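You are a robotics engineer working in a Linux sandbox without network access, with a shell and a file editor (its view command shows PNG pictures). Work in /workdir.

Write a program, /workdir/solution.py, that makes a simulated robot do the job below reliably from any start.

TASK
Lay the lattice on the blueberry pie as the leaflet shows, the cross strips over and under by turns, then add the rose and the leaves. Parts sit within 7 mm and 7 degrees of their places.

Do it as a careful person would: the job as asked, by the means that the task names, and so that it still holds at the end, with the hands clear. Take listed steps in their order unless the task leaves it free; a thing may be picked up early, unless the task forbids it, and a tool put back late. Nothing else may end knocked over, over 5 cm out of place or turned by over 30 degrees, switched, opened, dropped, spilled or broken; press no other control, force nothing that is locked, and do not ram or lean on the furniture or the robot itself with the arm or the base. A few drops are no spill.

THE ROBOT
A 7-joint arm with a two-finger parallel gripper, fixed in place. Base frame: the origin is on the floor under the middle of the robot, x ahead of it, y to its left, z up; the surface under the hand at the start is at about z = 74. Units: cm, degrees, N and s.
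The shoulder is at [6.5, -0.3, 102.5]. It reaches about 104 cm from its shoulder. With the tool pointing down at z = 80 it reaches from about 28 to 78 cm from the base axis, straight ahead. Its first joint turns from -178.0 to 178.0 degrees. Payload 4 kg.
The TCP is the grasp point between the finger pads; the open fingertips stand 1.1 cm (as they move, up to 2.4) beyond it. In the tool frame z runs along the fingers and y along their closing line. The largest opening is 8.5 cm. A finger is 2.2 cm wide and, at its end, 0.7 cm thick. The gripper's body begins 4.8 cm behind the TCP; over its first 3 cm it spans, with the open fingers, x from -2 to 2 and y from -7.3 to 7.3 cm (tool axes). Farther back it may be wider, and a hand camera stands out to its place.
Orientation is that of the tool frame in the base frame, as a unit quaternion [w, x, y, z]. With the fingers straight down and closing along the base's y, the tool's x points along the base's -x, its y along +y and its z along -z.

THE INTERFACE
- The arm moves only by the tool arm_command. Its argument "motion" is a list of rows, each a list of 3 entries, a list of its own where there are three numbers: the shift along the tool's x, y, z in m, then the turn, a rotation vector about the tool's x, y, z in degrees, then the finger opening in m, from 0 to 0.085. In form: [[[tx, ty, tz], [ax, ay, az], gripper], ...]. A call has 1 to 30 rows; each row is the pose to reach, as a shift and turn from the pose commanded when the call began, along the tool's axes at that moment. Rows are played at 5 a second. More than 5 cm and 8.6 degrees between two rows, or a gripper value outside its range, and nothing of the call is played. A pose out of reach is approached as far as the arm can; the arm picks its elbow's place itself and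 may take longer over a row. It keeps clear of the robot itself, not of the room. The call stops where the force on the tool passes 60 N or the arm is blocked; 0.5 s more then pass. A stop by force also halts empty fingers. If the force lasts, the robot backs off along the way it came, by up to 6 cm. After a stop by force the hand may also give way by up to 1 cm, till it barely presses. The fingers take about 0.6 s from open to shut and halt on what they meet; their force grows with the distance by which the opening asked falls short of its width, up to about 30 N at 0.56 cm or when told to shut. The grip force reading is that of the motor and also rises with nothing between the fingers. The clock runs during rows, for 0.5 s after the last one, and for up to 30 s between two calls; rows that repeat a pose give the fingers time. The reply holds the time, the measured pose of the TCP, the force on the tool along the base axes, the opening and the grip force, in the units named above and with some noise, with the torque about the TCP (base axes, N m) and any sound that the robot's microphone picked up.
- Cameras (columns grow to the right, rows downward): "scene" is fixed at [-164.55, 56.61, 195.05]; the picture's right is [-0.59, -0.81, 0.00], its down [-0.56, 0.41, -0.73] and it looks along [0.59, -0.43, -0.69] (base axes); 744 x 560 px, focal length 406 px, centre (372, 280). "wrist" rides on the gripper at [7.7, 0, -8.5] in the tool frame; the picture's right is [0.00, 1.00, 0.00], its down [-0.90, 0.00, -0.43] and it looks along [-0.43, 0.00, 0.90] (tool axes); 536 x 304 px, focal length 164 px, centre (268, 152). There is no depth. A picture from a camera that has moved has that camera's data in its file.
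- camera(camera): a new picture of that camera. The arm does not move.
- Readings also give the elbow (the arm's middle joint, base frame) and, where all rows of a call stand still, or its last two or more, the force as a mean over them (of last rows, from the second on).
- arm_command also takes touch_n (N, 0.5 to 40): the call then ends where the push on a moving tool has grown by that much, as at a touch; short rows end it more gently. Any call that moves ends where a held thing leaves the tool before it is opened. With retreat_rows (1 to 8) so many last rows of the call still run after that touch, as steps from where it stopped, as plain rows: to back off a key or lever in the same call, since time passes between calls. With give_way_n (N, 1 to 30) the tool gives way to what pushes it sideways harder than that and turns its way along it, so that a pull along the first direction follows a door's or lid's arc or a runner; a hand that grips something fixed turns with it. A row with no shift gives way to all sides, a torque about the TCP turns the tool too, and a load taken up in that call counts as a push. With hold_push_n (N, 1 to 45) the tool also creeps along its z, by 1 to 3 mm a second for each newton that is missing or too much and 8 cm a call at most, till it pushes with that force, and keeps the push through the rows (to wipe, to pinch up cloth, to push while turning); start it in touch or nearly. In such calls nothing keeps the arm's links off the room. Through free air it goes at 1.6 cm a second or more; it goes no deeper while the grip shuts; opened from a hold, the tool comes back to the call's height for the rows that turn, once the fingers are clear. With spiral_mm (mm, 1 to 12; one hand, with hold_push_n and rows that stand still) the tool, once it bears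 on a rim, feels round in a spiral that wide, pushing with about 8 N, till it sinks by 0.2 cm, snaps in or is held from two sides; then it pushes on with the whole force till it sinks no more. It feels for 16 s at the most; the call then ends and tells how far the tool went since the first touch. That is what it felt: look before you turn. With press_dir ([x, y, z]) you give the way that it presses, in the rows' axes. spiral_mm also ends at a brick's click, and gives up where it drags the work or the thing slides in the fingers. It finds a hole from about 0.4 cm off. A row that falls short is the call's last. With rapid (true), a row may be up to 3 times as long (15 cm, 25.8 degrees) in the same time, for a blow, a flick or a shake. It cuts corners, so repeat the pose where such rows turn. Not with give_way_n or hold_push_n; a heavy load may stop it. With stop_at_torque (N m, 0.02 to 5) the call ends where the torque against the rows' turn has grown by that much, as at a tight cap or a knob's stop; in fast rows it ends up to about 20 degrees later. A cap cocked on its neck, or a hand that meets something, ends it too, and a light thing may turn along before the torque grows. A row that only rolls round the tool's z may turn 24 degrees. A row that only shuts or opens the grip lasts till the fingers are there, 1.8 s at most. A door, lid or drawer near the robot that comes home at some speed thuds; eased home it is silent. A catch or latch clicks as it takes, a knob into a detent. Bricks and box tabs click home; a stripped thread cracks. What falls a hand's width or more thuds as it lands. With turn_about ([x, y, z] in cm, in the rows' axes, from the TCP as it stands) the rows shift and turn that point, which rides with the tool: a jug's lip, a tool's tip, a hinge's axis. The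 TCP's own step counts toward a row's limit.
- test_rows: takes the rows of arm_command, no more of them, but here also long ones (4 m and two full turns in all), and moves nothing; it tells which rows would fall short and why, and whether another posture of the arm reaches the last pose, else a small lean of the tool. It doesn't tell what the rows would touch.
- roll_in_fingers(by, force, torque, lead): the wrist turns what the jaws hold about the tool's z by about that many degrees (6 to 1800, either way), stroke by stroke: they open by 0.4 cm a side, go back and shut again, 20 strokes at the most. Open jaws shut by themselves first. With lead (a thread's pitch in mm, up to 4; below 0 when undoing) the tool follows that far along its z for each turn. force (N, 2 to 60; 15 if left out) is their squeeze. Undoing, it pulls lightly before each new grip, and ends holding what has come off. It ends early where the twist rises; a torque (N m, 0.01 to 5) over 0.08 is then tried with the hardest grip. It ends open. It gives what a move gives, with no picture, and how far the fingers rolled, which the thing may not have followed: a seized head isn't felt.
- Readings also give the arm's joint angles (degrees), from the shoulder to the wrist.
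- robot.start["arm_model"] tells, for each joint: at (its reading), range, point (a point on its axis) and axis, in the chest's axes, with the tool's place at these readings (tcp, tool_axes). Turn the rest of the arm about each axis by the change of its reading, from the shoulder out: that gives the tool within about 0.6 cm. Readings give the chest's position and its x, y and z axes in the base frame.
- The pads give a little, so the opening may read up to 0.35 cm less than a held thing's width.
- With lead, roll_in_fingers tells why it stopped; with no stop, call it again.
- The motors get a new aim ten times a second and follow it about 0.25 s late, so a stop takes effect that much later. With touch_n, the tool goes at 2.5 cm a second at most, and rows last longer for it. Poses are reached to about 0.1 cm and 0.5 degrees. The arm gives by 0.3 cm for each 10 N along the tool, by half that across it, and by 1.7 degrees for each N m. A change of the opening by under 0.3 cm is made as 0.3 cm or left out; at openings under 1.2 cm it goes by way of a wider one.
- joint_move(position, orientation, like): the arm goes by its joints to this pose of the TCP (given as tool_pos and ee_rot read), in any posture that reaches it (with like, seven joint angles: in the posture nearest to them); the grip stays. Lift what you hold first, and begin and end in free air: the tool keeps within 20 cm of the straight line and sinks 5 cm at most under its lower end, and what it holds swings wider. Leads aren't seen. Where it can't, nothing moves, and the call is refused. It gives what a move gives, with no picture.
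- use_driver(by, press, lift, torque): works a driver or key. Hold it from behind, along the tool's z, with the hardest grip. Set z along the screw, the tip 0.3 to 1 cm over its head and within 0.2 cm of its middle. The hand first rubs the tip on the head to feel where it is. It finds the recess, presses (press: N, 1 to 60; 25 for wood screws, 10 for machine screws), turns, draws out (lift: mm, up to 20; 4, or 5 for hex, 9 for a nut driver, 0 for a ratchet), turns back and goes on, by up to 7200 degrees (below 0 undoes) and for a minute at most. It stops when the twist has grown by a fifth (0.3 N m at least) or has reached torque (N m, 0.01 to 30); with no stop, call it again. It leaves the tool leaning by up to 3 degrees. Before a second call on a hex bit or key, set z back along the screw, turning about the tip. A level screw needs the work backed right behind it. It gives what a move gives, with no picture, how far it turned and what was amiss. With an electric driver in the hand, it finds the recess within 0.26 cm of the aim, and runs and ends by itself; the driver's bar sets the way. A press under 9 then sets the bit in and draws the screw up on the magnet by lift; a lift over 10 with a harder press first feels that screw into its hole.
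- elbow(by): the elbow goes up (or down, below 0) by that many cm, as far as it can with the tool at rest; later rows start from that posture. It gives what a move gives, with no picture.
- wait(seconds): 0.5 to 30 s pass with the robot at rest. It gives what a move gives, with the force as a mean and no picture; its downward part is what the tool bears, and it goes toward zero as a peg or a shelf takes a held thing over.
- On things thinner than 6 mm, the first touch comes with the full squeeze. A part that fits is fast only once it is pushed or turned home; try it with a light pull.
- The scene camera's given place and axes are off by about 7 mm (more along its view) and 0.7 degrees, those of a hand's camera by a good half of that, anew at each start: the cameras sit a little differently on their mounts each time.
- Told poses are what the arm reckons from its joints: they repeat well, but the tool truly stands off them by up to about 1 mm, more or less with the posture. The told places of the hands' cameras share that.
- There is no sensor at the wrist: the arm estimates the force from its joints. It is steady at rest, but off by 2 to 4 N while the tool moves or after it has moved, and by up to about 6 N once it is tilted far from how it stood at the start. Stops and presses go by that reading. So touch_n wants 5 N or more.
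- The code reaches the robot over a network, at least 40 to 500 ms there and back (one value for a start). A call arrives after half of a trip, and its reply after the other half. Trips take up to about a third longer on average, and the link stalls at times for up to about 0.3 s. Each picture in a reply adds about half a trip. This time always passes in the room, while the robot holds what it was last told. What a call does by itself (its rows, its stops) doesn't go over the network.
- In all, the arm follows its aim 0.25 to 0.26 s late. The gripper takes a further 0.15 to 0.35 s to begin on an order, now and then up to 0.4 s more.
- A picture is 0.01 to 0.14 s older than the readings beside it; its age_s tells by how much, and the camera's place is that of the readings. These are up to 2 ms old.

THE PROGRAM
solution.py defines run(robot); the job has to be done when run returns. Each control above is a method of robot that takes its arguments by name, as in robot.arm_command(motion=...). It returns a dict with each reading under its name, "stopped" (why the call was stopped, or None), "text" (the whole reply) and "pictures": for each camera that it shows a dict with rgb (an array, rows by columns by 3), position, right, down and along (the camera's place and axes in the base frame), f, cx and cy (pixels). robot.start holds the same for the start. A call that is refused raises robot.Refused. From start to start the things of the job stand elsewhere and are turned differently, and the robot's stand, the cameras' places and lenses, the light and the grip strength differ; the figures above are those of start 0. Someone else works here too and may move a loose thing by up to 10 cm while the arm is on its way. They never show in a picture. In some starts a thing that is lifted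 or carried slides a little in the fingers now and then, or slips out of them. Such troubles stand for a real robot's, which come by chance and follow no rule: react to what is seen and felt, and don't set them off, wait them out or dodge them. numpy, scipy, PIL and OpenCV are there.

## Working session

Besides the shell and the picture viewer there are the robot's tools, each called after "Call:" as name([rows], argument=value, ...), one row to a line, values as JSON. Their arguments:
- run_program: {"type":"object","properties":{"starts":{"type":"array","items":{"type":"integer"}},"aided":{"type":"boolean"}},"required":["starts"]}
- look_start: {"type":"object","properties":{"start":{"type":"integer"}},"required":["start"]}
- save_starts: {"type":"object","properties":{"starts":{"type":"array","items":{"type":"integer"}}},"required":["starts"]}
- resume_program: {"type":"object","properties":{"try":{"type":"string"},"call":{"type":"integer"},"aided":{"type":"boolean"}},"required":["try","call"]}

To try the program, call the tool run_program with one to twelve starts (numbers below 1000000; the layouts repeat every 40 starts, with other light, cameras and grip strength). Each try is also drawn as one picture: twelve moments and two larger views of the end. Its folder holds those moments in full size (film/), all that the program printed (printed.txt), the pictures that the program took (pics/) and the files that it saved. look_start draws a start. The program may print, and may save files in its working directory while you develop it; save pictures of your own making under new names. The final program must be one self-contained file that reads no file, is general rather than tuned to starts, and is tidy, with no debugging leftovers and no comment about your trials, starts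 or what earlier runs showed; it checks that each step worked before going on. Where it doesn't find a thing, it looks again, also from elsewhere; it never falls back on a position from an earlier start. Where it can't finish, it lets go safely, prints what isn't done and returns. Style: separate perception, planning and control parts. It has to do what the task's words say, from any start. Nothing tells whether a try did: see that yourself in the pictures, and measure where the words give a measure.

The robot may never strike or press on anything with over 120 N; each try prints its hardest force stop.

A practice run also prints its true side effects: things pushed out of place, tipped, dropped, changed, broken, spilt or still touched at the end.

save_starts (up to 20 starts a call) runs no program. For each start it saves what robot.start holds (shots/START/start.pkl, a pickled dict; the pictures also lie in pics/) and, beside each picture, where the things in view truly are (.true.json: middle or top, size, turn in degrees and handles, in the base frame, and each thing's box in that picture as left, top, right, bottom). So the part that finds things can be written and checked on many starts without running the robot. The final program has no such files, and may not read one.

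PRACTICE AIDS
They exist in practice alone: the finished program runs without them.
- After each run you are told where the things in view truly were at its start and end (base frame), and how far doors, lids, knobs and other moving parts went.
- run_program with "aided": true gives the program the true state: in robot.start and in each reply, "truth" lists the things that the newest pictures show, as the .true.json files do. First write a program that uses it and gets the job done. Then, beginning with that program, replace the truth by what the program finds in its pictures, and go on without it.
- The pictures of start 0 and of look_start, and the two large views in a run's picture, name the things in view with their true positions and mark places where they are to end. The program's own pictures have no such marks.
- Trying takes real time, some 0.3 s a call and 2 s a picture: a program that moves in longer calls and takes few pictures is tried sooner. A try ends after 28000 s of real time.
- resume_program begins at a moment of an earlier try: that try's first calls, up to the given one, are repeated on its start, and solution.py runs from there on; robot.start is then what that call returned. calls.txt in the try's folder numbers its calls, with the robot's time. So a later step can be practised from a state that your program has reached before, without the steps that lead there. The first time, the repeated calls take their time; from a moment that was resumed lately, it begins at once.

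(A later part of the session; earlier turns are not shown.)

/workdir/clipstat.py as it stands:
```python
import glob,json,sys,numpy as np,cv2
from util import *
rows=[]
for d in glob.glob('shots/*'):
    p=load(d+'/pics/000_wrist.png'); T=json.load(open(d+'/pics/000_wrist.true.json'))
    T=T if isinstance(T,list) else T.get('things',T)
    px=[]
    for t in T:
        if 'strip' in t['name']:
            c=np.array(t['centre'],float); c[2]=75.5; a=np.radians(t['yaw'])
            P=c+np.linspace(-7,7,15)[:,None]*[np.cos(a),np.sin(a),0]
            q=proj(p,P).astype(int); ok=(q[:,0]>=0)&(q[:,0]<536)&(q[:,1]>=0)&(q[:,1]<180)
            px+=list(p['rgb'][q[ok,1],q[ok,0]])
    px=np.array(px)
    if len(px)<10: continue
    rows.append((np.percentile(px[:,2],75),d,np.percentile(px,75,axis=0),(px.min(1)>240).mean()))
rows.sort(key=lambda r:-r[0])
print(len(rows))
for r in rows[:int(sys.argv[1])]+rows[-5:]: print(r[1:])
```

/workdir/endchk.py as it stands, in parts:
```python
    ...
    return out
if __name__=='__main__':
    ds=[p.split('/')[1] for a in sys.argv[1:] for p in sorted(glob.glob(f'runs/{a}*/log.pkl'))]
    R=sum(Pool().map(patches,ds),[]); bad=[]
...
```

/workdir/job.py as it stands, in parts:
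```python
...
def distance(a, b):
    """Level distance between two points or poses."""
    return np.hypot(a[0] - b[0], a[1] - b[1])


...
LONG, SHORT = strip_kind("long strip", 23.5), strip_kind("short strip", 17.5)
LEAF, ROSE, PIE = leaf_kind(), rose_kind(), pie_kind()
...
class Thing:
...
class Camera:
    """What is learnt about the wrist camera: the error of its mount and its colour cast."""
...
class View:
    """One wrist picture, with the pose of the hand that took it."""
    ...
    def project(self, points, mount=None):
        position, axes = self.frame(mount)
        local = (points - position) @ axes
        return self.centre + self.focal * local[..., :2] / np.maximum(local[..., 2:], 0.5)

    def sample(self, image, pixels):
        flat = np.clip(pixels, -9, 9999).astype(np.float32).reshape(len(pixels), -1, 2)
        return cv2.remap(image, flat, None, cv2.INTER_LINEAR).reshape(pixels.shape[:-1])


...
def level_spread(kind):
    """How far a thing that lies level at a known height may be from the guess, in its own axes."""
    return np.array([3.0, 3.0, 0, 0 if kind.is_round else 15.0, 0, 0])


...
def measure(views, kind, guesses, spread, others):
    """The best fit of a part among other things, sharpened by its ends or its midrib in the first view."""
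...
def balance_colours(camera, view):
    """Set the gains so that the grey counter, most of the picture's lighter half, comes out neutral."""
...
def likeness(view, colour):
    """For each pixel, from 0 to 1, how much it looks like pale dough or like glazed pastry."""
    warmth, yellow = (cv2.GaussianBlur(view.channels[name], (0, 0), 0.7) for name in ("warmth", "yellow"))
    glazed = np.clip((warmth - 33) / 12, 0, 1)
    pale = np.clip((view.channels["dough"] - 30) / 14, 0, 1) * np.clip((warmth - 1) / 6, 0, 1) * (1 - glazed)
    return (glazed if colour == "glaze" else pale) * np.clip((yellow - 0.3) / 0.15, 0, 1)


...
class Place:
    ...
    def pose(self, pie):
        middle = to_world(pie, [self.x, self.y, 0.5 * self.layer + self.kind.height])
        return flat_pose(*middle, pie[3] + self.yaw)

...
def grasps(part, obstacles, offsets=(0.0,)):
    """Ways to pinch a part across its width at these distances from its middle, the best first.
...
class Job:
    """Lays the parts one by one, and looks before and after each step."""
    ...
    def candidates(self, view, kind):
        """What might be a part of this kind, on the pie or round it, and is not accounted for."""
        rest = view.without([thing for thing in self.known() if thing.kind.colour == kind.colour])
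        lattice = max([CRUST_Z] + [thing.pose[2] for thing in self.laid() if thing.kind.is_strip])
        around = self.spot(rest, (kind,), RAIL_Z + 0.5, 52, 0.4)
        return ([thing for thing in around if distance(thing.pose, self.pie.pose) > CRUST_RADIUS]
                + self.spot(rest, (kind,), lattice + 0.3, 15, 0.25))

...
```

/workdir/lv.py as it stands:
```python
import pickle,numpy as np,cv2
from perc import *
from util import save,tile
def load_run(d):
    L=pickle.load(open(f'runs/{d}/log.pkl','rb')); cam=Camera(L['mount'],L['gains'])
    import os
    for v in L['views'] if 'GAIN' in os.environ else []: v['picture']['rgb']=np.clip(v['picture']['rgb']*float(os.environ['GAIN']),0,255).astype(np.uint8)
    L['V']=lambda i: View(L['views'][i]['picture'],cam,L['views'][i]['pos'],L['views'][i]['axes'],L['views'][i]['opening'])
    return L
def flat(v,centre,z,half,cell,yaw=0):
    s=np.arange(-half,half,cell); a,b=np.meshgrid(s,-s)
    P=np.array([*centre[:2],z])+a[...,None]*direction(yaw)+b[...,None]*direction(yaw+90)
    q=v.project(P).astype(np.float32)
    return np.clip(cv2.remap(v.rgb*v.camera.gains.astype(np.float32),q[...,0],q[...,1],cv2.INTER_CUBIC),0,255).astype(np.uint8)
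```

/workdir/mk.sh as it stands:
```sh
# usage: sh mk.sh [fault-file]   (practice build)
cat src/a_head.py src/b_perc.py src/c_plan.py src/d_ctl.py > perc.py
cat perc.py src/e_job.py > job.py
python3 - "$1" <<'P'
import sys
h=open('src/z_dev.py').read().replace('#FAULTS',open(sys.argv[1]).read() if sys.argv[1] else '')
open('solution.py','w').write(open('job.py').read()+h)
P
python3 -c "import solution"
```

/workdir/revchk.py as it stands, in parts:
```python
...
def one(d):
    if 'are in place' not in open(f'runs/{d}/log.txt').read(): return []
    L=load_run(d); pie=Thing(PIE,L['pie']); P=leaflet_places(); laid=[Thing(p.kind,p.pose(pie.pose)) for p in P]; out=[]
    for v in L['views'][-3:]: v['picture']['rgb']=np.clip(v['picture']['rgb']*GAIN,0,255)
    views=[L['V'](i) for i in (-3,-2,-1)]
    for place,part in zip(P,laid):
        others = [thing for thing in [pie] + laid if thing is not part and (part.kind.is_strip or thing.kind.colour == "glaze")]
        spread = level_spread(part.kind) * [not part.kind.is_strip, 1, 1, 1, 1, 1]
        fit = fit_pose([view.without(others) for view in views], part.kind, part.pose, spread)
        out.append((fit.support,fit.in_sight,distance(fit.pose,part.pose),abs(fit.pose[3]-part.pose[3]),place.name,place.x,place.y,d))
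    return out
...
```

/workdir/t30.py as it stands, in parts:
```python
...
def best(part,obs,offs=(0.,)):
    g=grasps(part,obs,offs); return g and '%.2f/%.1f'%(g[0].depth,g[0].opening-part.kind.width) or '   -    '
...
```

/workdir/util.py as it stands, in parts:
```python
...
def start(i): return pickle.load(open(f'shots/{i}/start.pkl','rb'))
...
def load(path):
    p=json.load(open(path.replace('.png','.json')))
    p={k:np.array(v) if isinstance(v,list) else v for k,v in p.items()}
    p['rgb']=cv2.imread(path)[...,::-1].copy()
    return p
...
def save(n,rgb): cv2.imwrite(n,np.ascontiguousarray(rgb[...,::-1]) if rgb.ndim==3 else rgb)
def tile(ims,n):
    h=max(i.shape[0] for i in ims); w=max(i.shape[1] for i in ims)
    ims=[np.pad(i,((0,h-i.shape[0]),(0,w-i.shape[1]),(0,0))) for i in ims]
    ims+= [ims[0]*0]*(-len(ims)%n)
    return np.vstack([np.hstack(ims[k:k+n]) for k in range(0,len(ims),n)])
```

Call:
run_program(starts=[12008,12023,12096,30000,30046,30056], aided=true)

```text
start 12008: the program ran to its end; ended at 786 s after 584 calls; force stops 0; side effects: none; picture: runs/046_start12008/film.png
truly, at the start (base frame, cm): short frozen strip middle [42.3, -25.6, 75.2], turned -2.0 degrees; long frozen strip middle [42.7, -15.6, 75.2], turned -2.0 degrees; short frozen strip middle [42.5, -20.6, 75.2], turned -2.0 degrees; short frozen strip middle [41.2, 56.7, 75.2], turned 0.0 degrees; long frozen strip middle [42.9, -10.6, 75.2], turned -2.0 degrees; long frozen strip middle [43.1, -5.6, 75.2], turned -2.0 degrees; long frozen strip middle [41.2, 46.7, 75.2], turned 0.0 degrees; short frozen strip middle [41.2, 51.7, 75.2], turned 0.0 degrees; long frozen strip middle [41.2, 41.7, 75.2], turned 0.0 degrees; long frozen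 strip middle [41.2, 36.7, 75.2], turned 0.0 degrees; pastry leaf middle [58.0, 54.1, 75.2], turned -90.0 degrees; pastry leaf middle [58.0, 46.7, 75.2], turned -90.0 degrees; pastry leaf middle [58.0, 39.3, 75.2], turned -90.0 degrees; pastry leaf middle [59.8, -8.9, 75.2], turned -92.0 degrees; pastry leaf middle [59.5, -16.3, 75.2], turned -92.0 degrees; pastry leaf middle [59.2, -23.7, 75.2], turned -92.0 degrees
truly, at the end (base frame, cm): short frozen strip middle [37.6, 16.5, 79.5], turned 90.0 degrees; long frozen strip middle [46.6, 12.1, 80.0], turned 0.0 degrees; short frozen strip middle [46.6, 7.6, 79.0], turned 0.0 degrees; short frozen strip middle [55.3, 16.5, 79.5], turned 90.0 degrees; long frozen strip middle [42.2, 16.5, 79.5], turned 90.0 degrees; long frozen strip middle [46.5, 16.4, 79.5], turned 90.0 degrees; long frozen strip middle [46.5, 20.8, 80.0], turned 0.0 degrees; short frozen strip middle [46.6, 25.3, 79.0], turned 0.0 degrees; long frozen strip middle [50.9, 16.4, 79.5], turned 90.0 degrees; long frozen strip middle [46.5, 16.4, 79.0], turned 0.0 degrees; pastry leaf middle [46.6, 12.0, 80.5], turned -92.0 degrees; pastry leaf middle [46.5, 20.9, 80.5], turned -89.0 degrees; pastry leaf middle [53.1, 12.0, 80.5], turned 147.0 degrees; pastry leaf middle [40.0, 20.8, 80.5], turned -33.0 degrees; pastry leaf middle [39.9, 12.1, 80.5], turned 34.0 degrees; pastry leaf middle [53.2, 20.8, 80.5], turned 35.0 degrees
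The lattice, the rose and the leaves are in place.
exam@11 slid@21 lost@25 exam@27 exam@41 search@50 exam@51 exam@54 exam@57 exam@60 exam@64 exam@67 exam@70 exam@73 exam@77 exam@80 exam@83 exam@86 exam@90 exam@93 exam@96 exam@99 exam@103 exam@106 exam@109 exam@112 exam@116 exam@119 exam@122 exam@125 exam@132 exam@135 exam@138 exam@141 exam@145 exam@ | cpu 102 pics 230

start 12023: the program ran to its end; ended at 1708 s after 947 calls; force stops 0; side effects: none; picture: runs/046_start12023/film.png
truly, at the start (base frame, cm): short frozen strip middle [60.4, 4.1, 75.2], turned 51.0 degrees; long frozen strip middle [52.6, 10.4, 75.2], turned 51.0 degrees; short frozen strip middle [56.5, 7.2, 75.2], turned 51.0 degrees; short frozen strip middle [2.9, 60.7, 75.2], turned 46.0 degrees; long frozen strip middle [48.7, 13.6, 75.2], turned 51.0 degrees; long frozen strip middle [44.9, 16.7, 75.2], turned 51.0 degrees; long frozen strip middle [10.1, 53.7, 75.2], turned 46.0 degrees; short frozen strip middle [6.5, 57.2, 75.2], turned 46.0 degrees; long frozen strip middle [13.6, 50.2, 75.2], turned 46.0 degrees; long frozen strip middle [17.2, 46.7, 75.2], turned 46.0 degrees; pastry leaf middle [16.6, 70.9, 75.2], turned -44.0 degrees; pastry leaf middle [21.8, 65.7, 75.2], turned -44.0 degrees; pastry leaf middle [27.1, 60.6, 75.2], turned -44.0 degrees; pastry leaf middle [57.5, 28.1, 75.2], turned -39.0 degrees; pastry leaf middle [63.2, 23.4, 75.2], turned -39.0 degrees; pastry leaf middle [69.0, 18.7, 75.2], turned -39.0 degrees
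truly, at the end (base frame, cm): short frozen strip middle [41.6, 43.7, 79.5], turned 135.0 degrees; long frozen strip middle [38.5, 34.3, 80.0], turned 45.0 degrees; short frozen strip middle [29.2, 31.3, 79.5], turned 135.0 degrees; short frozen strip middle [29.1, 43.7, 79.0], turned 45.0 degrees; long frozen strip middle [32.2, 34.5, 79.5], turned 135.0 degrees; long frozen strip middle [35.4, 37.5, 79.5], turned 135.0 degrees; long frozen strip middle [32.3, 40.6, 80.0], turned 45.0 degrees; short frozen strip middle [41.6, 31.3, 79.0], turned 44.0 degrees; long frozen strip middle [38.5, 40.6, 79.5], turned 135.0 degrees; long frozen strip middle [35.3, 37.6, 79.0], turned 45.0 degrees; pastry leaf middle [38.5, 34.4, 80.5], turned -43.0 degrees; pastry leaf middle [32.3, 40.6, 80.5], turned -44.0 degrees; pastry leaf middle [43.1, 39.1, 80.5], turned -168.0 degrees; pastry leaf middle [33.9, 29.6, 80.5], turned 78.0 degrees; pastry leaf middle [36.9, 45.3, 80.5], turned 80.0 degrees; pastry leaf middle [27.6, 36.0, 80.5], turned 12.0 degrees
The lattice, the rose and the leaves are in place.
slid@16 exam@31 search@39 exam@40 exam@43 exam@46 exam@49 exam@53 exam@56 exam@59 exam@62 exam@66 exam@69 exam@72 exam@75 exam@85 exam@88 exam@91 exam@94 exam@98 exam@101 exam@104 exam@107 exam@111 exam@114 exam@117 exam@120 exam@127 exam@130 exam@133 exam@136 exam@140 exam@143 exam@149 exam@152 sea | cpu 187 pics 406

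start 12096: the program ran to its end; ended at 491 s after 334 calls; force stops 0; side effects: none; picture: runs/046_start12096/film.png
truly, at the start (base frame, cm): short frozen strip middle [60.8, 4.1, 75.2], turned 50.0 degrees; long frozen strip middle [53.2, 10.6, 75.2], turned 50.0 degrees; short frozen strip middle [57.0, 7.3, 75.2], turned 50.0 degrees; short frozen strip middle [2.1, 62.6, 75.2], turned 44.0 degrees; long frozen strip middle [49.4, 13.8, 75.2], turned 50.0 degrees; long frozen strip middle [45.6, 17.1, 75.2], turned 50.0 degrees; long frozen strip middle [9.0, 55.4, 75.2], turned 44.0 degrees; short frozen strip middle [5.6, 59.0, 75.2], turned 44.0 degrees; long frozen strip middle [12.5, 51.8, 75.2], turned 44.0 degrees; long frozen strip middle [16.0, 48.2, 75.2], turned 44.0 degrees; pastry leaf middle [16.0, 72.4, 75.2], turned -46.0 degrees; pastry leaf middle [21.1, 67.1, 75.2], turned -46.0 degrees; pastry leaf middle [26.3, 61.8, 75.2], turned -46.0 degrees; pastry leaf middle [58.5, 28.2, 75.2], turned -40.0 degrees; pastry leaf middle [64.1, 23.4, 75.2], turned -40.0 degrees; pastry leaf middle [69.7, 18.6, 75.2], turned -40.0 degrees
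truly, at the end (base frame, cm): short frozen strip middle [29.1, 31.3, 79.5], turned 135.0 degrees; long frozen strip middle [32.3, 34.5, 79.5], turned 135.0 degrees; short frozen strip middle [41.6, 31.4, 79.0], turned 45.0 degrees; short frozen strip middle [41.6, 43.7, 79.5], turned 135.0 degrees; long frozen strip middle [35.4, 37.5, 79.5], turned 135.0 degrees; long frozen strip middle [38.4, 34.4, 80.0], turned 45.0 degrees; long frozen strip middle [38.5, 40.6, 79.5], turned 135.0 degrees; short frozen strip middle [29.2, 43.7, 79.0], turned 45.0 degrees; long frozen strip middle [35.2, 37.4, 79.0], turned 45.0 degrees; long frozen strip middle [31.9, 40.8, 80.0], turned 45.0 degrees; pastry leaf middle [38.5, 34.4, 80.5], turned -47.0 degrees; pastry leaf middle [32.3, 40.7, 80.5], turned -47.0 degrees; pastry leaf middle [37.0, 45.3, 80.5], turned -103.0 degrees; pastry leaf middle [27.6, 36.0, 80.5], turned 12.0 degrees; pastry leaf middle [33.8, 29.7, 80.5], turned 80.0 degrees; pastry leaf middle [43.2, 39.1, 80.5], turned 11.0 degrees
The lattice, the rose and the leaves are in place.
exam@11 search@44 exam@45 exam@48 exam@51 exam@54 exam@60 search@65 exam@66 exam@76 slid@89 | cpu 38 pics 107

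start 30000: the program ran to its end; ended at 1765 s after 1168 calls; force stops 0; side effects: none; picture: runs/046_start30000/film.png
truly, at the start (base frame, cm): short frozen strip middle [58.1, 16.9, 75.2], turned 41.0 degrees; long frozen strip middle [51.6, 24.4, 75.2], turned 41.0 degrees; short frozen strip middle [54.9, 20.7, 75.2], turned 41.0 degrees; short frozen strip middle [-0.9, 71.9, 75.2], turned 45.0 degrees; long frozen strip middle [48.3, 28.2, 75.2], turned 41.0 degrees; long frozen strip middle [45.0, 31.9, 75.2], turned 41.0 degrees; long frozen strip middle [6.2, 64.8, 75.2], turned 45.0 degrees; short frozen strip middle [2.6, 68.4, 75.2], turned 45.0 degrees; long frozen strip middle [9.7, 61.3, 75.2], turned 45.0 degrees; long frozen strip middle [13.3, 57.8, 75.2], turned 45.0 degrees; pastry leaf middle [12.7, 82.0, 75.2], turned -45.0 degrees; pastry leaf middle [18.0, 76.8, 75.2], turned -45.0 degrees; pastry leaf middle [23.3, 71.6, 75.2], turned -45.0 degrees; pastry leaf middle [59.3, 41.1, 75.2], turned -49.0 degrees; pastry leaf middle [64.2, 35.5, 75.2], turned -49.0 degrees; pastry leaf middle [69.1, 29.9, 75.2], turned -49.0 degrees
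truly, at the end (base frame, cm): short frozen strip middle [25.6, 54.2, 79.0], turned 45.0 degrees; long frozen strip middle [34.8, 44.9, 80.0], turned 45.0 degrees; short frozen strip middle [38.0, 41.8, 79.0], turned 45.0 degrees; short frozen strip middle [25.7, 41.8, 79.5], turned 135.0 degrees; long frozen strip middle [35.0, 51.1, 79.5], turned 134.0 degrees; long frozen strip middle [31.8, 48.2, 79.0], turned 45.0 degrees; long frozen strip middle [28.8, 45.0, 79.5], turned 135.0 degrees; short frozen strip middle [38.0, 54.4, 79.5], turned 135.0 degrees; long frozen strip middle [31.8, 48.1, 79.5], turned 136.0 degrees; long frozen strip middle [28.6, 51.2, 80.0], turned 45.0 degrees; pastry leaf middle [35.0, 45.0, 80.5], turned -46.0 degrees; pastry leaf middle [28.7, 51.2, 80.5], turned -45.0 degrees; pastry leaf middle [39.7, 49.6, 80.5], turned -171.0 degrees; pastry leaf middle [24.0, 46.6, 80.5], turned 13.0 degrees; pastry leaf middle [30.3, 40.3, 80.5], turned 80.0 degrees; pastry leaf middle [33.4, 55.9, 80.5], turned 78.0 degrees
The lattice, the rose and the leaves are in place.
slid@12 search@15 exam@16 exam@19 exam@25 exam@28 exam@32 exam@35 exam@38 exam@41 exam@45 exam@48 exam@51 exam@54 exam@58 exam@61 exam@64 exam@67 exam@71 exam@74 exam@77 exam@80 exam@84 exam@87 exam@90 exam@93 exam@97 exam@100 exam@103 exam@107 exam@110 exam@113 exam@116 search@134 exam@135 exam@138 | cpu 269 pics 527

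start 30046: the program ran to its end; ended at 536 s after 372 calls; force stops 0; side effects: none; picture: runs/046_start30046/film.png
truly, at the start (base frame, cm): short frozen strip middle [39.8, -39.6, 75.2], turned -1.0 degrees; long frozen strip middle [40.0, -29.6, 75.2], turned -1.0 degrees; short frozen strip middle [39.9, -34.6, 75.2], turned -1.0 degrees; short frozen strip middle [44.2, 42.0, 75.2], turned 1.0 degrees; long frozen strip middle [40.1, -24.6, 75.2], turned -1.0 degrees; long frozen strip middle [40.2, -19.6, 75.2], turned -1.0 degrees; long frozen strip middle [44.4, 32.0, 75.2], turned 1.0 degrees; short frozen strip middle [44.3, 37.0, 75.2], turned 1.0 degrees; long frozen strip middle [44.4, 27.0, 75.2], turned 1.0 degrees; long frozen strip middle [44.5, 22.0, 75.2], turned 1.0 degrees; pastry leaf middle [61.0, 39.6, 75.2], turned -89.0 degrees; pastry leaf middle [61.1, 32.2, 75.2], turned -89.0 degrees; pastry leaf middle [61.3, 24.8, 75.2], turned -89.0 degrees; pastry leaf middle [57.0, -22.5, 75.2], turned -91.0 degrees; pastry leaf middle [56.8, -29.9, 75.2], turned -91.0 degrees; pastry leaf middle [56.7, -37.3, 75.2], turned -91.0 degrees
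truly, at the end (base frame, cm): short frozen strip middle [37.7, 1.5, 79.5], turned 90.0 degrees; long frozen strip middle [42.0, 1.5, 79.5], turned 90.0 degrees; short frozen strip middle [46.5, -7.3, 79.0], turned -1.0 degrees; short frozen strip middle [55.3, 1.5, 79.5], turned 90.0 degrees; long frozen strip middle [46.5, 1.5, 79.5], turned 90.0 degrees; long frozen strip middle [46.6, 5.9, 80.0], turned 0.0 degrees; long frozen strip middle [50.9, 1.3, 79.5], turned 90.0 degrees; short frozen strip middle [46.5, 10.3, 79.0], turned 0.0 degrees; long frozen strip middle [46.5, 1.5, 79.0], turned 0.0 degrees; long frozen strip middle [46.4, -2.9, 80.0], turned 0.0 degrees; pastry leaf middle [46.5, -2.9, 80.5], turned 90.0 degrees; pastry leaf middle [46.5, 5.9, 80.5], turned -91.0 degrees; pastry leaf middle [53.1, 5.9, 80.5], turned -148.0 degrees; pastry leaf middle [40.0, 6.0, 80.5], turned -32.0 degrees; pastry leaf middle [39.9, -2.9, 80.5], turned 33.0 degrees; pastry leaf middle [53.0, -2.9, 80.5], turned -35.0 degrees
The lattice, the rose and the leaves are in place.
exam@27 search@40 exam@41 exam@44 exam@47 exam@50 search@56 exam@57 exam@60 exam@63 search@69 exam@70 exam@73 exam@76 exam@79 exam@85 exam@114 | cpu 47 pics 125

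start 30056: the program ran to its end; ended at 393 s after 312 calls; force stops 0; side effects: none; picture: runs/046_start30056/film.png
truly, at the start (base frame, cm): short frozen strip middle [60.8, 4.1, 75.2], turned 50.0 degrees; long frozen strip middle [53.2, 10.6, 75.2], turned 50.0 degrees; short frozen strip middle [57.0, 7.3, 75.2], turned 50.0 degrees; short frozen strip middle [2.1, 62.6, 75.2], turned 44.0 degrees; long frozen strip middle [49.4, 13.8, 75.2], turned 50.0 degrees; long frozen strip middle [45.6, 17.1, 75.2], turned 50.0 degrees; long frozen strip middle [9.0, 55.4, 75.2], turned 44.0 degrees; short frozen strip middle [5.6, 59.0, 75.2], turned 44.0 degrees; long frozen strip middle [12.5, 51.8, 75.2], turned 44.0 degrees; long frozen strip middle [16.0, 48.2, 75.2], turned 44.0 degrees; pastry leaf middle [16.0, 72.4, 75.2], turned -46.0 degrees; pastry leaf middle [21.1, 67.1, 75.2], turned -46.0 degrees; pastry leaf middle [26.3, 61.8, 75.2], turned -46.0 degrees; pastry leaf middle [58.5, 28.2, 75.2], turned -40.0 degrees; pastry leaf middle [64.1, 23.4, 75.2], turned -40.0 degrees; pastry leaf middle [69.7, 18.6, 75.2], turned -40.0 degrees
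truly, at the end (base frame, cm): short frozen strip middle [29.1, 31.3, 79.5], turned 135.0 degrees; long frozen strip middle [38.5, 34.3, 80.0], turned 45.0 degrees; short frozen strip middle [41.7, 31.2, 79.0], turned 45.0 degrees; short frozen strip middle [41.6, 43.7, 79.5], turned 135.0 degrees; long frozen strip middle [32.2, 34.4, 79.5], turned 135.0 degrees; long frozen strip middle [35.3, 37.5, 79.5], turned 135.0 degrees; long frozen strip middle [32.3, 40.7, 80.0], turned 45.0 degrees; short frozen strip middle [29.1, 43.7, 79.0], turned 45.0 degrees; long frozen strip middle [38.5, 40.4, 79.5], turned 135.0 degrees; long frozen strip middle [35.4, 37.5, 79.0], turned 45.0 degrees; pastry leaf middle [38.5, 34.4, 80.5], turned -46.0 degrees; pastry leaf middle [32.2, 40.6, 80.5], turned -44.0 degrees; pastry leaf middle [37.0, 45.3, 80.5], turned -102.0 degrees; pastry leaf middle [27.6, 35.9, 80.5], turned 11.0 degrees; pastry leaf middle [33.8, 29.6, 80.5], turned 79.0 degrees; pastry leaf middle [43.0, 39.0, 80.5], turned 12.0 degrees
The lattice, the rose and the leaves are in place.
slid@16 exam@31 exam@47 exam@60 slid@90 | cpu 22 pics 96
```

```bash
cd /workdir; grep -h mount runs/046*/log.txt | cut -c1-170; grep -h -B1 SEARCH runs/046*/log.txt | grep -v -e SEARCH -e '^--' | cut -c1-110; cat > rankchk.py <<'E'
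import re,job
from endchk import *
from job import *
KINDS={k.name:k for k in (LONG,SHORT,LEAF,ROSE,PIE)}
def one(d):
    L=pickle.load(open(f'runs/{d}/log.pkl','rb')); cam=Camera(L['mount'],L['gains']); out=[]
    txt=open(f'runs/{d}/log.txt').read()
    for blk in txt.split('SEARCH')[1:]:
      row=[]
      for i in sorted({int(x) for x in re.findall(r'spot #(\d+)',blk)}):
        ev=next((e for e in L['events'] if e[1][0]>i),None)
        if ev is None or ev[0]!='examine': continue
        w=L['views'][i]; v=View(w['picture'],cam,w['pos'],w['axes'],w['opening']); kind=KINDS[ev[2]]
        known=[Thing(KINDS[k],p) for k,p in ev[5]]
        j=Job.__new__(Job); j.pie=known[0]; j.bench=known[0].pose; j.known=lambda:known; j.laid=lambda:[t for t in known[1:] if t.pose[2]>79]
        C=[g for g in j.candidates(v,kind) if grasps(g,[])]
        T=[t['centre'] for t in w['truth'] if kind.name.split()[0] in t['name'] and 'leaflet' not in t['name'] and all(distance(t['centre'],k.pose)>1 or k.kind is not kind for k in known)]
        real=[any(distance(g.pose,t)<1.6 for t in T) for g in C]
        m=[measure([v],kind,[g.pose],level_spread(kind),known) for g in C]
        o=np.argsort([-f.merit for f in m])
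        row.append('-/%d'%len(C) if not any(real) else '%d>%d(%.2f)/%d'%(real.index(True),[real[k] for k in o].index(True),m[real.index(True)].support,len(C)))
        row[-1]+=':%d'%sum(f.support>.75 and not r for f,r in zip(m,real))
      out.append(f'{d[9:]} {kind.name[:5]} '+' '.join(row))
    return out
if __name__=='__main__':
    ds=[p.split('/')[1] for a in sys.argv[1:] for p in sorted(glob.glob(f'runs/{a}*/log.pkl'))]
    for r in sum(Pool().map(one,ds,1),[]): print(r)
E
python3 rankchk.py 045_start39 046
```

```text
mount [0.20 0.02 -0.48 -0.06 -0.36 -0.19] pie [46.52 16.44 78.80 89.84 0.00 0.00] stock shshshlololololololelelerolelele views 7
mount [-0.25 0.65 0.82 -0.09 -0.32 0.04] pie [35.32 37.62 78.80 135.14 0.00 0.00] stock shshlolololololololelelerolele views 7
mount [0.20 0.10 0.14 0.68 -0.14 -0.06] pie [35.35 37.51 78.80 134.97 0.00 0.00] stock shloshloshshlololelelelelelero views 7
mount [-0.32 -0.13 0.40 0.47 0.66 -0.10] pie [31.86 48.12 78.80 134.93 0.00 0.00] stock shlolololololololelelelelerole views 7
mount [-0.29 0.18 0.16 0.37 0.01 0.27] pie [46.49 1.47 78.80 89.84 0.00 0.00] stock shloshloshlololelelelelerole views 7
mount [0.49 0.36 0.97 0.24 -0.43 0.40] pie [35.36 37.36 78.80 134.87 0.00 0.00] stock shshlololoshlololoshlelelelelelero views 7
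== cross strip short strip 0 8.8 call 156 t 211.9
== cross strip short strip 0 -8.8 call 119 t 223.9
== cross strip short strip 0 8.8 call 369 t 682.1
== leaf leaf 4.4 6.6 call 892 t 1600.2
== top strip long strip -4.4 0 call 140 t 213.7
== top strip long strip 4.4 0 call 194 t 286.6
== bottom strip short strip 8.8 0 call 40 t 78.8
== cross strip short strip 0 -8.8 call 302 t 461.2
== cross strip short strip 0 8.8 call 627 t 965.1
== top strip long strip 4.4 0 call 1015 t 1538.3
== cross strip short strip 0 8.8 call 126 t 193.1
== top strip long strip -4.4 0 call 164 t 246.5
== top strip long strip 4.4 0 call 196 t 291.4
39 short 8>1(0.34)/26:0 -/28:1 -/21:3 -/22:3 -/28:3 -/18:3 -/25:2 -/19:1 1>9(0.02)/24:2 0>0(0.95)/15:0
12008 short -/26:0 -/18:4 -/25:1 -/26:2 -/31:2 -/27:1 -/18:2 3>4(0.39)/24:4 -/18:2 0>0(0.96)/9:0
12023 short -/24:1 -/17:3 -/22:2 -/24:1 -/24:3 -/22:4 -/15:0 0>9(0.46)/16:7
12023 short -/27:1 -/23:2 -/21:1 -/19:1 -/20:3 -/19:3 -/14:1 -/17:6 -/11:0 -/7:0 -/12:1
12023 leaf -/1:0 -/0:0 -/0:0 -/0:0 -/0:0 -/0:0 -/0:0 0>0(0.98)/1:0
12096 long  0>0(0.66)/18:0
12096 long  0>0(0.70)/3:0
30000 short 5>6(0.17)/27:1 3>0(0.43)/19:0 -/10:2 -/13:1 1>1(0.44)/16:0 -/15:2 -/11:3 0>0(1.00)/21:5
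30000 short -/22:1 -/25:1 -/14:4 -/23:4 -/23:2 -/15:0 -/15:4 -/16:3 -/15:4 -/14:2 -/1:0
30000 short -/14:0 -/26:1 -/21:2 -/17:2 -/19:0 -/13:1 -/12:4 -/27:3 -/13:3 -/13:4 -/12:0
30000 long  0>0(0.83)/13:0
30046 short 0>1(0.67)/12:1
30046 long  0>1(0.72)/11:0
30046 long  0>0(0.71)/21:0
```

Call:
save_starts(starts=[31000,31001,31002,31003,31004,31005,31006,31007,31008,31009,31010,31011,31012,31013,31014,31015,31016,31017,31018,31019])

```text
shots/31000: start.pkl, pics/000_scene.true.json, pics/000_wrist.true.json
shots/31001: start.pkl, pics/000_scene.true.json, pics/000_wrist.true.json
shots/31002: start.pkl, pics/000_scene.true.json, pics/000_wrist.true.json
shots/31003: start.pkl, pics/000_scene.true.json, pics/000_wrist.true.json
shots/31004: start.pkl, pics/000_scene.true.json, pics/000_wrist.true.json
shots/31005: start.pkl, pics/000_scene.true.json, pics/000_wrist.true.json
shots/31006: start.pkl, pics/000_scene.true.json, pics/000_wrist.true.json
shots/31007: start.pkl, pics/000_scene.true.json, pics/000_wrist.true.json
shots/31008: start.pkl, pics/000_scene.true.json, pics/000_wrist.true.json
shots/31009: start.pkl, pics/000_scene.true.json, pics/000_wrist.true.json
shots/31010: start.pkl, pics/000_scene.true.json, pics/000_wrist.true.json
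shots/31011: start.pkl, pics/000_scene.true.json, pics/000_wrist.true.json
shots/31012: start.pkl, pics/000_scene.true.json, pics/000_wrist.true.json
shots/31013: start.pkl, pics/000_scene.true.json, pics/000_wrist.true.json
shots/31014: start.pkl, pics/000_scene.true.json, pics/000_wrist.true.json
shots/31015: start.pkl, pics/000_scene.true.json, pics/000_wrist.true.json
shots/31016: start.pkl, pics/000_scene.true.json, pics/000_wrist.true.json
shots/31017: start.pkl, pics/000_scene.true.json, pics/000_wrist.true.json
shots/31018: start.pkl, pics/000_scene.true.json, pics/000_wrist.true.json
shots/31019: start.pkl, pics/000_scene.true.json, pics/000_wrist.true.json
```

Call:
save_starts(starts=[31020,31021,31022,31023,31024,31025,31026,31027,31028,31029,31030,31031,31032,31033,31034,31035,31036,31037,31038,31039])

```text
shots/31020: start.pkl, pics/000_scene.true.json, pics/000_wrist.true.json
shots/31021: start.pkl, pics/000_scene.true.json, pics/000_wrist.true.json
shots/31022: start.pkl, pics/000_scene.true.json, pics/000_wrist.true.json
shots/31023: start.pkl, pics/000_scene.true.json, pics/000_wrist.true.json
shots/31024: start.pkl, pics/000_scene.true.json, pics/000_wrist.true.json
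shots/31025: start.pkl, pics/000_scene.true.json, pics/000_wrist.true.json
shots/31026: start.pkl, pics/000_scene.true.json, pics/000_wrist.true.json
shots/31027: start.pkl, pics/000_scene.true.json, pics/000_wrist.true.json
shots/31028: start.pkl, pics/000_scene.true.json, pics/000_wrist.true.json
shots/31029: start.pkl, pics/000_scene.true.json, pics/000_wrist.true.json
shots/31030: start.pkl, pics/000_scene.true.json, pics/000_wrist.true.json
shots/31031: start.pkl, pics/000_scene.true.json, pics/000_wrist.true.json
shots/31032: start.pkl, pics/000_scene.true.json, pics/000_wrist.true.json
shots/31033: start.pkl, pics/000_scene.true.json, pics/000_wrist.true.json
shots/31034: start.pkl, pics/000_scene.true.json, pics/000_wrist.true.json
shots/31035: start.pkl, pics/000_scene.true.json, pics/000_wrist.true.json
shots/31036: start.pkl, pics/000_scene.true.json, pics/000_wrist.true.json
shots/31037: start.pkl, pics/000_scene.true.json, pics/000_wrist.true.json
shots/31038: start.pkl, pics/000_scene.true.json, pics/000_wrist.true.json
shots/31039: start.pkl, pics/000_scene.true.json, pics/000_wrist.true.json
```

Call:
save_starts(starts=[31040,31041,31042,31043,31044,31045,31046,31047,31048,31049,31050,31051,31052,31053,31054,31055,31056,31057,31058,31059])

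```text
shots/31040: start.pkl, pics/000_scene.true.json, pics/000_wrist.true.json
shots/31041: start.pkl, pics/000_scene.true.json, pics/000_wrist.true.json
shots/31042: start.pkl, pics/000_scene.true.json, pics/000_wrist.true.json
shots/31043: start.pkl, pics/000_scene.true.json, pics/000_wrist.true.json
shots/31044: start.pkl, pics/000_scene.true.json, pics/000_wrist.true.json
shots/31045: start.pkl, pics/000_scene.true.json, pics/000_wrist.true.json
shots/31046: start.pkl, pics/000_scene.true.json, pics/000_wrist.true.json
shots/31047: start.pkl, pics/000_scene.true.json, pics/000_wrist.true.json
shots/31048: start.pkl, pics/000_scene.true.json, pics/000_wrist.true.json
shots/31049: start.pkl, pics/000_scene.true.json, pics/000_wrist.true.json
shots/31050: start.pkl, pics/000_scene.true.json, pics/000_wrist.true.json
shots/31051: start.pkl, pics/000_scene.true.json, pics/000_wrist.true.json
shots/31052: start.pkl, pics/000_scene.true.json, pics/000_wrist.true.json
shots/31053: start.pkl, pics/000_scene.true.json, pics/000_wrist.true.json
shots/31054: start.pkl, pics/000_scene.true.json, pics/000_wrist.true.json
shots/31055: start.pkl, pics/000_scene.true.json, pics/000_wrist.true.json
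shots/31056: start.pkl, pics/000_scene.true.json, pics/000_wrist.true.json
shots/31057: start.pkl, pics/000_scene.true.json, pics/000_wrist.true.json
shots/31058: start.pkl, pics/000_scene.true.json, pics/000_wrist.true.json
shots/31059: start.pkl, pics/000_scene.true.json, pics/000_wrist.true.json
```

Call:
save_starts(starts=[31060,31061,31062,31063,31064,31065,31066,31067,31068,31069,31070,31071,31072,31073,31074,31075,31076,31077,31078,31079])

```text
shots/31060: start.pkl, pics/000_scene.true.json, pics/000_wrist.true.json
shots/31061: start.pkl, pics/000_scene.true.json, pics/000_wrist.true.json
shots/31062: start.pkl, pics/000_scene.true.json, pics/000_wrist.true.json
shots/31063: start.pkl, pics/000_scene.true.json, pics/000_wrist.true.json
shots/31064: start.pkl, pics/000_scene.true.json, pics/000_wrist.true.json
shots/31065: start.pkl, pics/000_scene.true.json, pics/000_wrist.true.json
shots/31066: start.pkl, pics/000_scene.true.json, pics/000_wrist.true.json
shots/31067: start.pkl, pics/000_scene.true.json, pics/000_wrist.true.json
shots/31068: start.pkl, pics/000_scene.true.json, pics/000_wrist.true.json
shots/31069: start.pkl, pics/000_scene.true.json, pics/000_wrist.true.json
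shots/31070: start.pkl, pics/000_scene.true.json, pics/000_wrist.true.json
shots/31071: start.pkl, pics/000_scene.true.json, pics/000_wrist.true.json
shots/31072: start.pkl, pics/000_scene.true.json, pics/000_wrist.true.json
shots/31073: start.pkl, pics/000_scene.true.json, pics/000_wrist.true.json
shots/31074: start.pkl, pics/000_scene.true.json, pics/000_wrist.true.json
shots/31075: start.pkl, pics/000_scene.true.json, pics/000_wrist.true.json
shots/31076: start.pkl, pics/000_scene.true.json, pics/000_wrist.true.json
shots/31077: start.pkl, pics/000_scene.true.json, pics/000_wrist.true.json
shots/31078: start.pkl, pics/000_scene.true.json, pics/000_wrist.true.json
shots/31079: start.pkl, pics/000_scene.true.json, pics/000_wrist.true.json
```

Call:
save_starts(starts=[31080,31081,31082,31083,31084,31085,31086,31087,31088,31089,31090,31091,31092,31093,31094,31095,31096,31097,31098,31099])

```text
shots/31080: start.pkl, pics/000_scene.true.json, pics/000_wrist.true.json
shots/31081: start.pkl, pics/000_scene.true.json, pics/000_wrist.true.json
shots/31082: start.pkl, pics/000_scene.true.json, pics/000_wrist.true.json
shots/31083: start.pkl, pics/000_scene.true.json, pics/000_wrist.true.json
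shots/31084: start.pkl, pics/000_scene.true.json, pics/000_wrist.true.json
shots/31085: start.pkl, pics/000_scene.true.json, pics/000_wrist.true.json
shots/31086: start.pkl, pics/000_scene.true.json, pics/000_wrist.true.json
shots/31087: start.pkl, pics/000_scene.true.json, pics/000_wrist.true.json
shots/31088: start.pkl, pics/000_scene.true.json, pics/000_wrist.true.json
shots/31089: start.pkl, pics/000_scene.true.json, pics/000_wrist.true.json
shots/31090: start.pkl, pics/000_scene.true.json, pics/000_wrist.true.json
shots/31091: start.pkl, pics/000_scene.true.json, pics/000_wrist.true.json
shots/31092: start.pkl, pics/000_scene.true.json, pics/000_wrist.true.json
shots/31093: start.pkl, pics/000_scene.true.json, pics/000_wrist.true.json
shots/31094: start.pkl, pics/000_scene.true.json, pics/000_wrist.true.json
shots/31095: start.pkl, pics/000_scene.true.json, pics/000_wrist.true.json
shots/31096: start.pkl, pics/000_scene.true.json, pics/000_wrist.true.json
shots/31097: start.pkl, pics/000_scene.true.json, pics/000_wrist.true.json
shots/31098: start.pkl, pics/000_scene.true.json, pics/000_wrist.true.json
shots/31099: start.pkl, pics/000_scene.true.json, pics/000_wrist.true.json
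```

Call:
save_starts(starts=[31100,31101,31102,31103,31104,31105,31106,31107,31108,31109,31110,31111,31112,31113,31114,31115,31116,31117,31118,31119])

```text
shots/31100: start.pkl, pics/000_scene.true.json, pics/000_wrist.true.json
shots/31101: start.pkl, pics/000_scene.true.json, pics/000_wrist.true.json
shots/31102: start.pkl, pics/000_scene.true.json, pics/000_wrist.true.json
shots/31103: start.pkl, pics/000_scene.true.json, pics/000_wrist.true.json
shots/31104: start.pkl, pics/000_scene.true.json, pics/000_wrist.true.json
shots/31105: start.pkl, pics/000_scene.true.json, pics/000_wrist.true.json
shots/31106: start.pkl, pics/000_scene.true.json, pics/000_wrist.true.json
shots/31107: start.pkl, pics/000_scene.true.json, pics/000_wrist.true.json
shots/31108: start.pkl, pics/000_scene.true.json, pics/000_wrist.true.json
shots/31109: start.pkl, pics/000_scene.true.json, pics/000_wrist.true.json
shots/31110: start.pkl, pics/000_scene.true.json, pics/000_wrist.true.json
shots/31111: start.pkl, pics/000_scene.true.json, pics/000_wrist.true.json
shots/31112: start.pkl, pics/000_scene.true.json, pics/000_wrist.true.json
shots/31113: start.pkl, pics/000_scene.true.json, pics/000_wrist.true.json
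shots/31114: start.pkl, pics/000_scene.true.json, pics/000_wrist.true.json
shots/31115: start.pkl, pics/000_scene.true.json, pics/000_wrist.true.json
shots/31116: start.pkl, pics/000_scene.true.json, pics/000_wrist.true.json
shots/31117: start.pkl, pics/000_scene.true.json, pics/000_wrist.true.json
shots/31118: start.pkl, pics/000_scene.true.json, pics/000_wrist.true.json
shots/31119: start.pkl, pics/000_scene.true.json, pics/000_wrist.true.json
```

```bash
cd /workdir; sh mk.sh; cp job.py job_v22.py; cp -r src src_v22; cat > extremes.py <<'E'
import glob,json,sys,os,numpy as np,cv2
from util import *
from job import *
ran={d.split('start')[1] for d in glob.glob('runs/*')}
rows=[]
for d in glob.glob('shots/*'):
    s=d[6:]; st=start(s); p=st['pictures']['wrist']; p={k:np.array(v) if isinstance(v,list) else v for k,v in p.items()}
    T=json.load(open(d+'/pics/000_wrist.true.json'))['things']
    w,x,y,z=st['ee_rot']; cam=Camera(); v=View(p,cam,np.array(st['tool_pos']),Rotation.from_quat([x,y,z,w]).as_matrix(),8.5); balance_colours(cam,v)
    pale,glaze=likeness(v,'dough'),likeness(v,'glaze'); S=[];G=[]
    for t in T:
        a=np.radians(t['yaw']); u=np.array([np.cos(a),np.sin(a),0]); n=np.array([-u[1],u[0],0]); c=np.array([*t['centre'][:2],75.5])
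        if 'frozen' in t['name'] or 'pastry leaf' in t['name']:
            strip='frozen' in t['name']; best=None
            for o in np.arange(-1.2,1.3,.3):
              for e in (0,) if strip else np.arange(-1.2,1.3,.4):
                q=v.project(c+o*n+(e+np.linspace(-1,1,15)[:,None]*(6 if strip else .7))*u)
                if v.sample(v.clear,q).min()<.99: continue
                r=[v.sample(cv2.GaussianBlur(v.channels['dough' if strip else 'glaze'],(0,0),1.5),q).mean()]+[np.median(v.sample(im,q)) for im in (v.channels['dough'],v.channels['warmth'],v.channels['yellow'],pale if strip else glaze,v.rgb[...,1].copy())]
                if best is None or r[0]>best[0]: best=r
            if best and best[0]>(25 if strip else 5): (S if strip else G).append(best)
    if len(S)<3: continue
    g=v.rgb.mean(2); hp=g-cv2.GaussianBlur(g,(0,0),1.5); gr=np.hypot(*np.gradient(g)); gb=np.hypot(*np.gradient(cv2.GaussianBlur(g,(0,0),1.5)))
    S=np.median(S,0); G=np.median(G,0) if len(G)>1 else np.full(6,np.nan)
    rows.append((s,dict(dough=S[1],warm=S[2],yel=S[3],pale=S[4],raw=S[5],gwarm=G[2],glike=G[4],cast=cam.gains[0]/cam.gains[2],green=cam.gains[1]**2/cam.gains[0]/cam.gains[2],gain=cam.gains[1],noise=np.median(np.abs(hp)),sharp=np.percentile(gr,99)/np.percentile(gb,99))))
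print(len(rows))
for k in rows[0][1]:
    o=sorted((r for r in rows if not np.isnan(r[1][k])),key=lambda r:r[1][k]); f=lambda r:'%s%s=%.2f'%(r[0],'*'*(r[0] in ran),r[1][k])
    print(k,' '.join(map(f,o[:4])),'| %.2f |'%o[len(o)//2][1][k],' '.join(map(f,o[-4:])))
E
python3 extremes.py; python3 clipstat.py 10 | cut -c1-70
```

```text
285
dough 30020=46.05 30019=55.63 31113=59.36 31049=60.12 | 71.88 | 9009*=91.06 31093=91.26 31024=92.40 30058=100.54
warm 30020=8.93 30019=15.16 31119=15.74 30029=16.09 | 21.95 | 9028=24.82 2*=24.85 30007=25.18 500013*=25.79
yel 9028=0.64 126=0.65 500013*=0.65 31064=0.65 | 0.69 | 3*=1.14 31079=1.20 101=1.22 500014=1.24
pale 30043=1.00 31059=1.00 31086=1.00 700012=1.00 | 1.00 | 30024=1.00 30063=1.00 31031=1.00 31090=1.00
raw 2*=140.04 31027=144.46 31003=146.86 30026=148.88 | 202.46 | 31079=254.22 10*=254.47 500012=254.53 9027*=254.82
gwarm 31029=39.21 30032=42.77 500009=46.11 9009*=47.12 | 69.72 | 9004=78.74 31027=78.76 2*=78.88 31064=83.02
glike 31029=0.47 30032=0.55 30010=0.80 31110=0.86 | 1.00 | 30024=1.00 30063=1.00 31031=1.00 31090=1.00
cast 500005*=0.82 30020=0.84 30026=0.87 9025*=0.87 | 1.02 | 30074=1.22 500013*=1.22 9028=1.25 100*=1.68
green 31080=0.92 30031=0.97 30041=0.97 31064=0.97 | 1.03 | 31086=1.10 31118=1.11 30023=1.20 100*=1.53
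gain 31015=0.75 700020=0.75 31006=0.75 10*=0.75 | 0.91 | 31093=1.19 31070=1.25 0*=1.26 30058=1.31
noise 30018=0.66 30052=0.68 9025*=0.70 30076=0.76 | 1.45 | 700020=2.55 500011=2.56 30008=2.64 8*=2.70
sharp 31077=1.55 9028=1.57 8*=1.57 500009=1.58 | 2.17 | 30015=2.93 31071=2.97 700023*=3.05 31018=3.10
298
('shots/9027', array([255., 255., 255.]), np.float64(0.926829268292683
('shots/100', array([187., 183., 251.]), np.float64(0.0))
('shots/30045', array([255., 255., 247.]), np.float64(0.41333333333333
('shots/500016', array([255., 255., 247.]), np.float64(0.5185185185185
('shots/31063', array([255., 255., 246.]), np.float64(0.44444444444444
('shots/10', array([255., 255., 244.]), np.float64(0.29927007299270075
('shots/31079', array([255., 255., 243.]), np.float64(0.30769230769230
('shots/31026', array([252., 252., 238.]), np.float64(0.20512820512820
('shots/500012', array([255.  , 255.  , 234.75]), np.float64(0.1486486
('shots/31105', array([255., 255., 233.]), np.float64(0.05333333333333
('shots/31070', array([190. , 163. , 136.5]), np.float64(0.0))
('shots/500005', array([210.25, 170.25, 135.25]), np.float64(0.0))
('shots/31003', array([181.  , 153.  , 131.75]), np.float64(0.0))
('shots/31005', array([177., 156., 130.]), np.float64(0.0))
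('shots/2', array([167.75, 149.  , 128.  ]), np.float64(0.0))
```

```bash
cd /workdir; python3 - <<'E'
from util import *
S=[30020,30019,30058,9028,31029,30032,30023,31080,100]
ims=[load(f'shots/{s}/pics/000_wrist.png')['rgb'] for s in S]
save('t_over.png',tile([i[:200] for i in ims],3))
E
```

```text
(no output)
```

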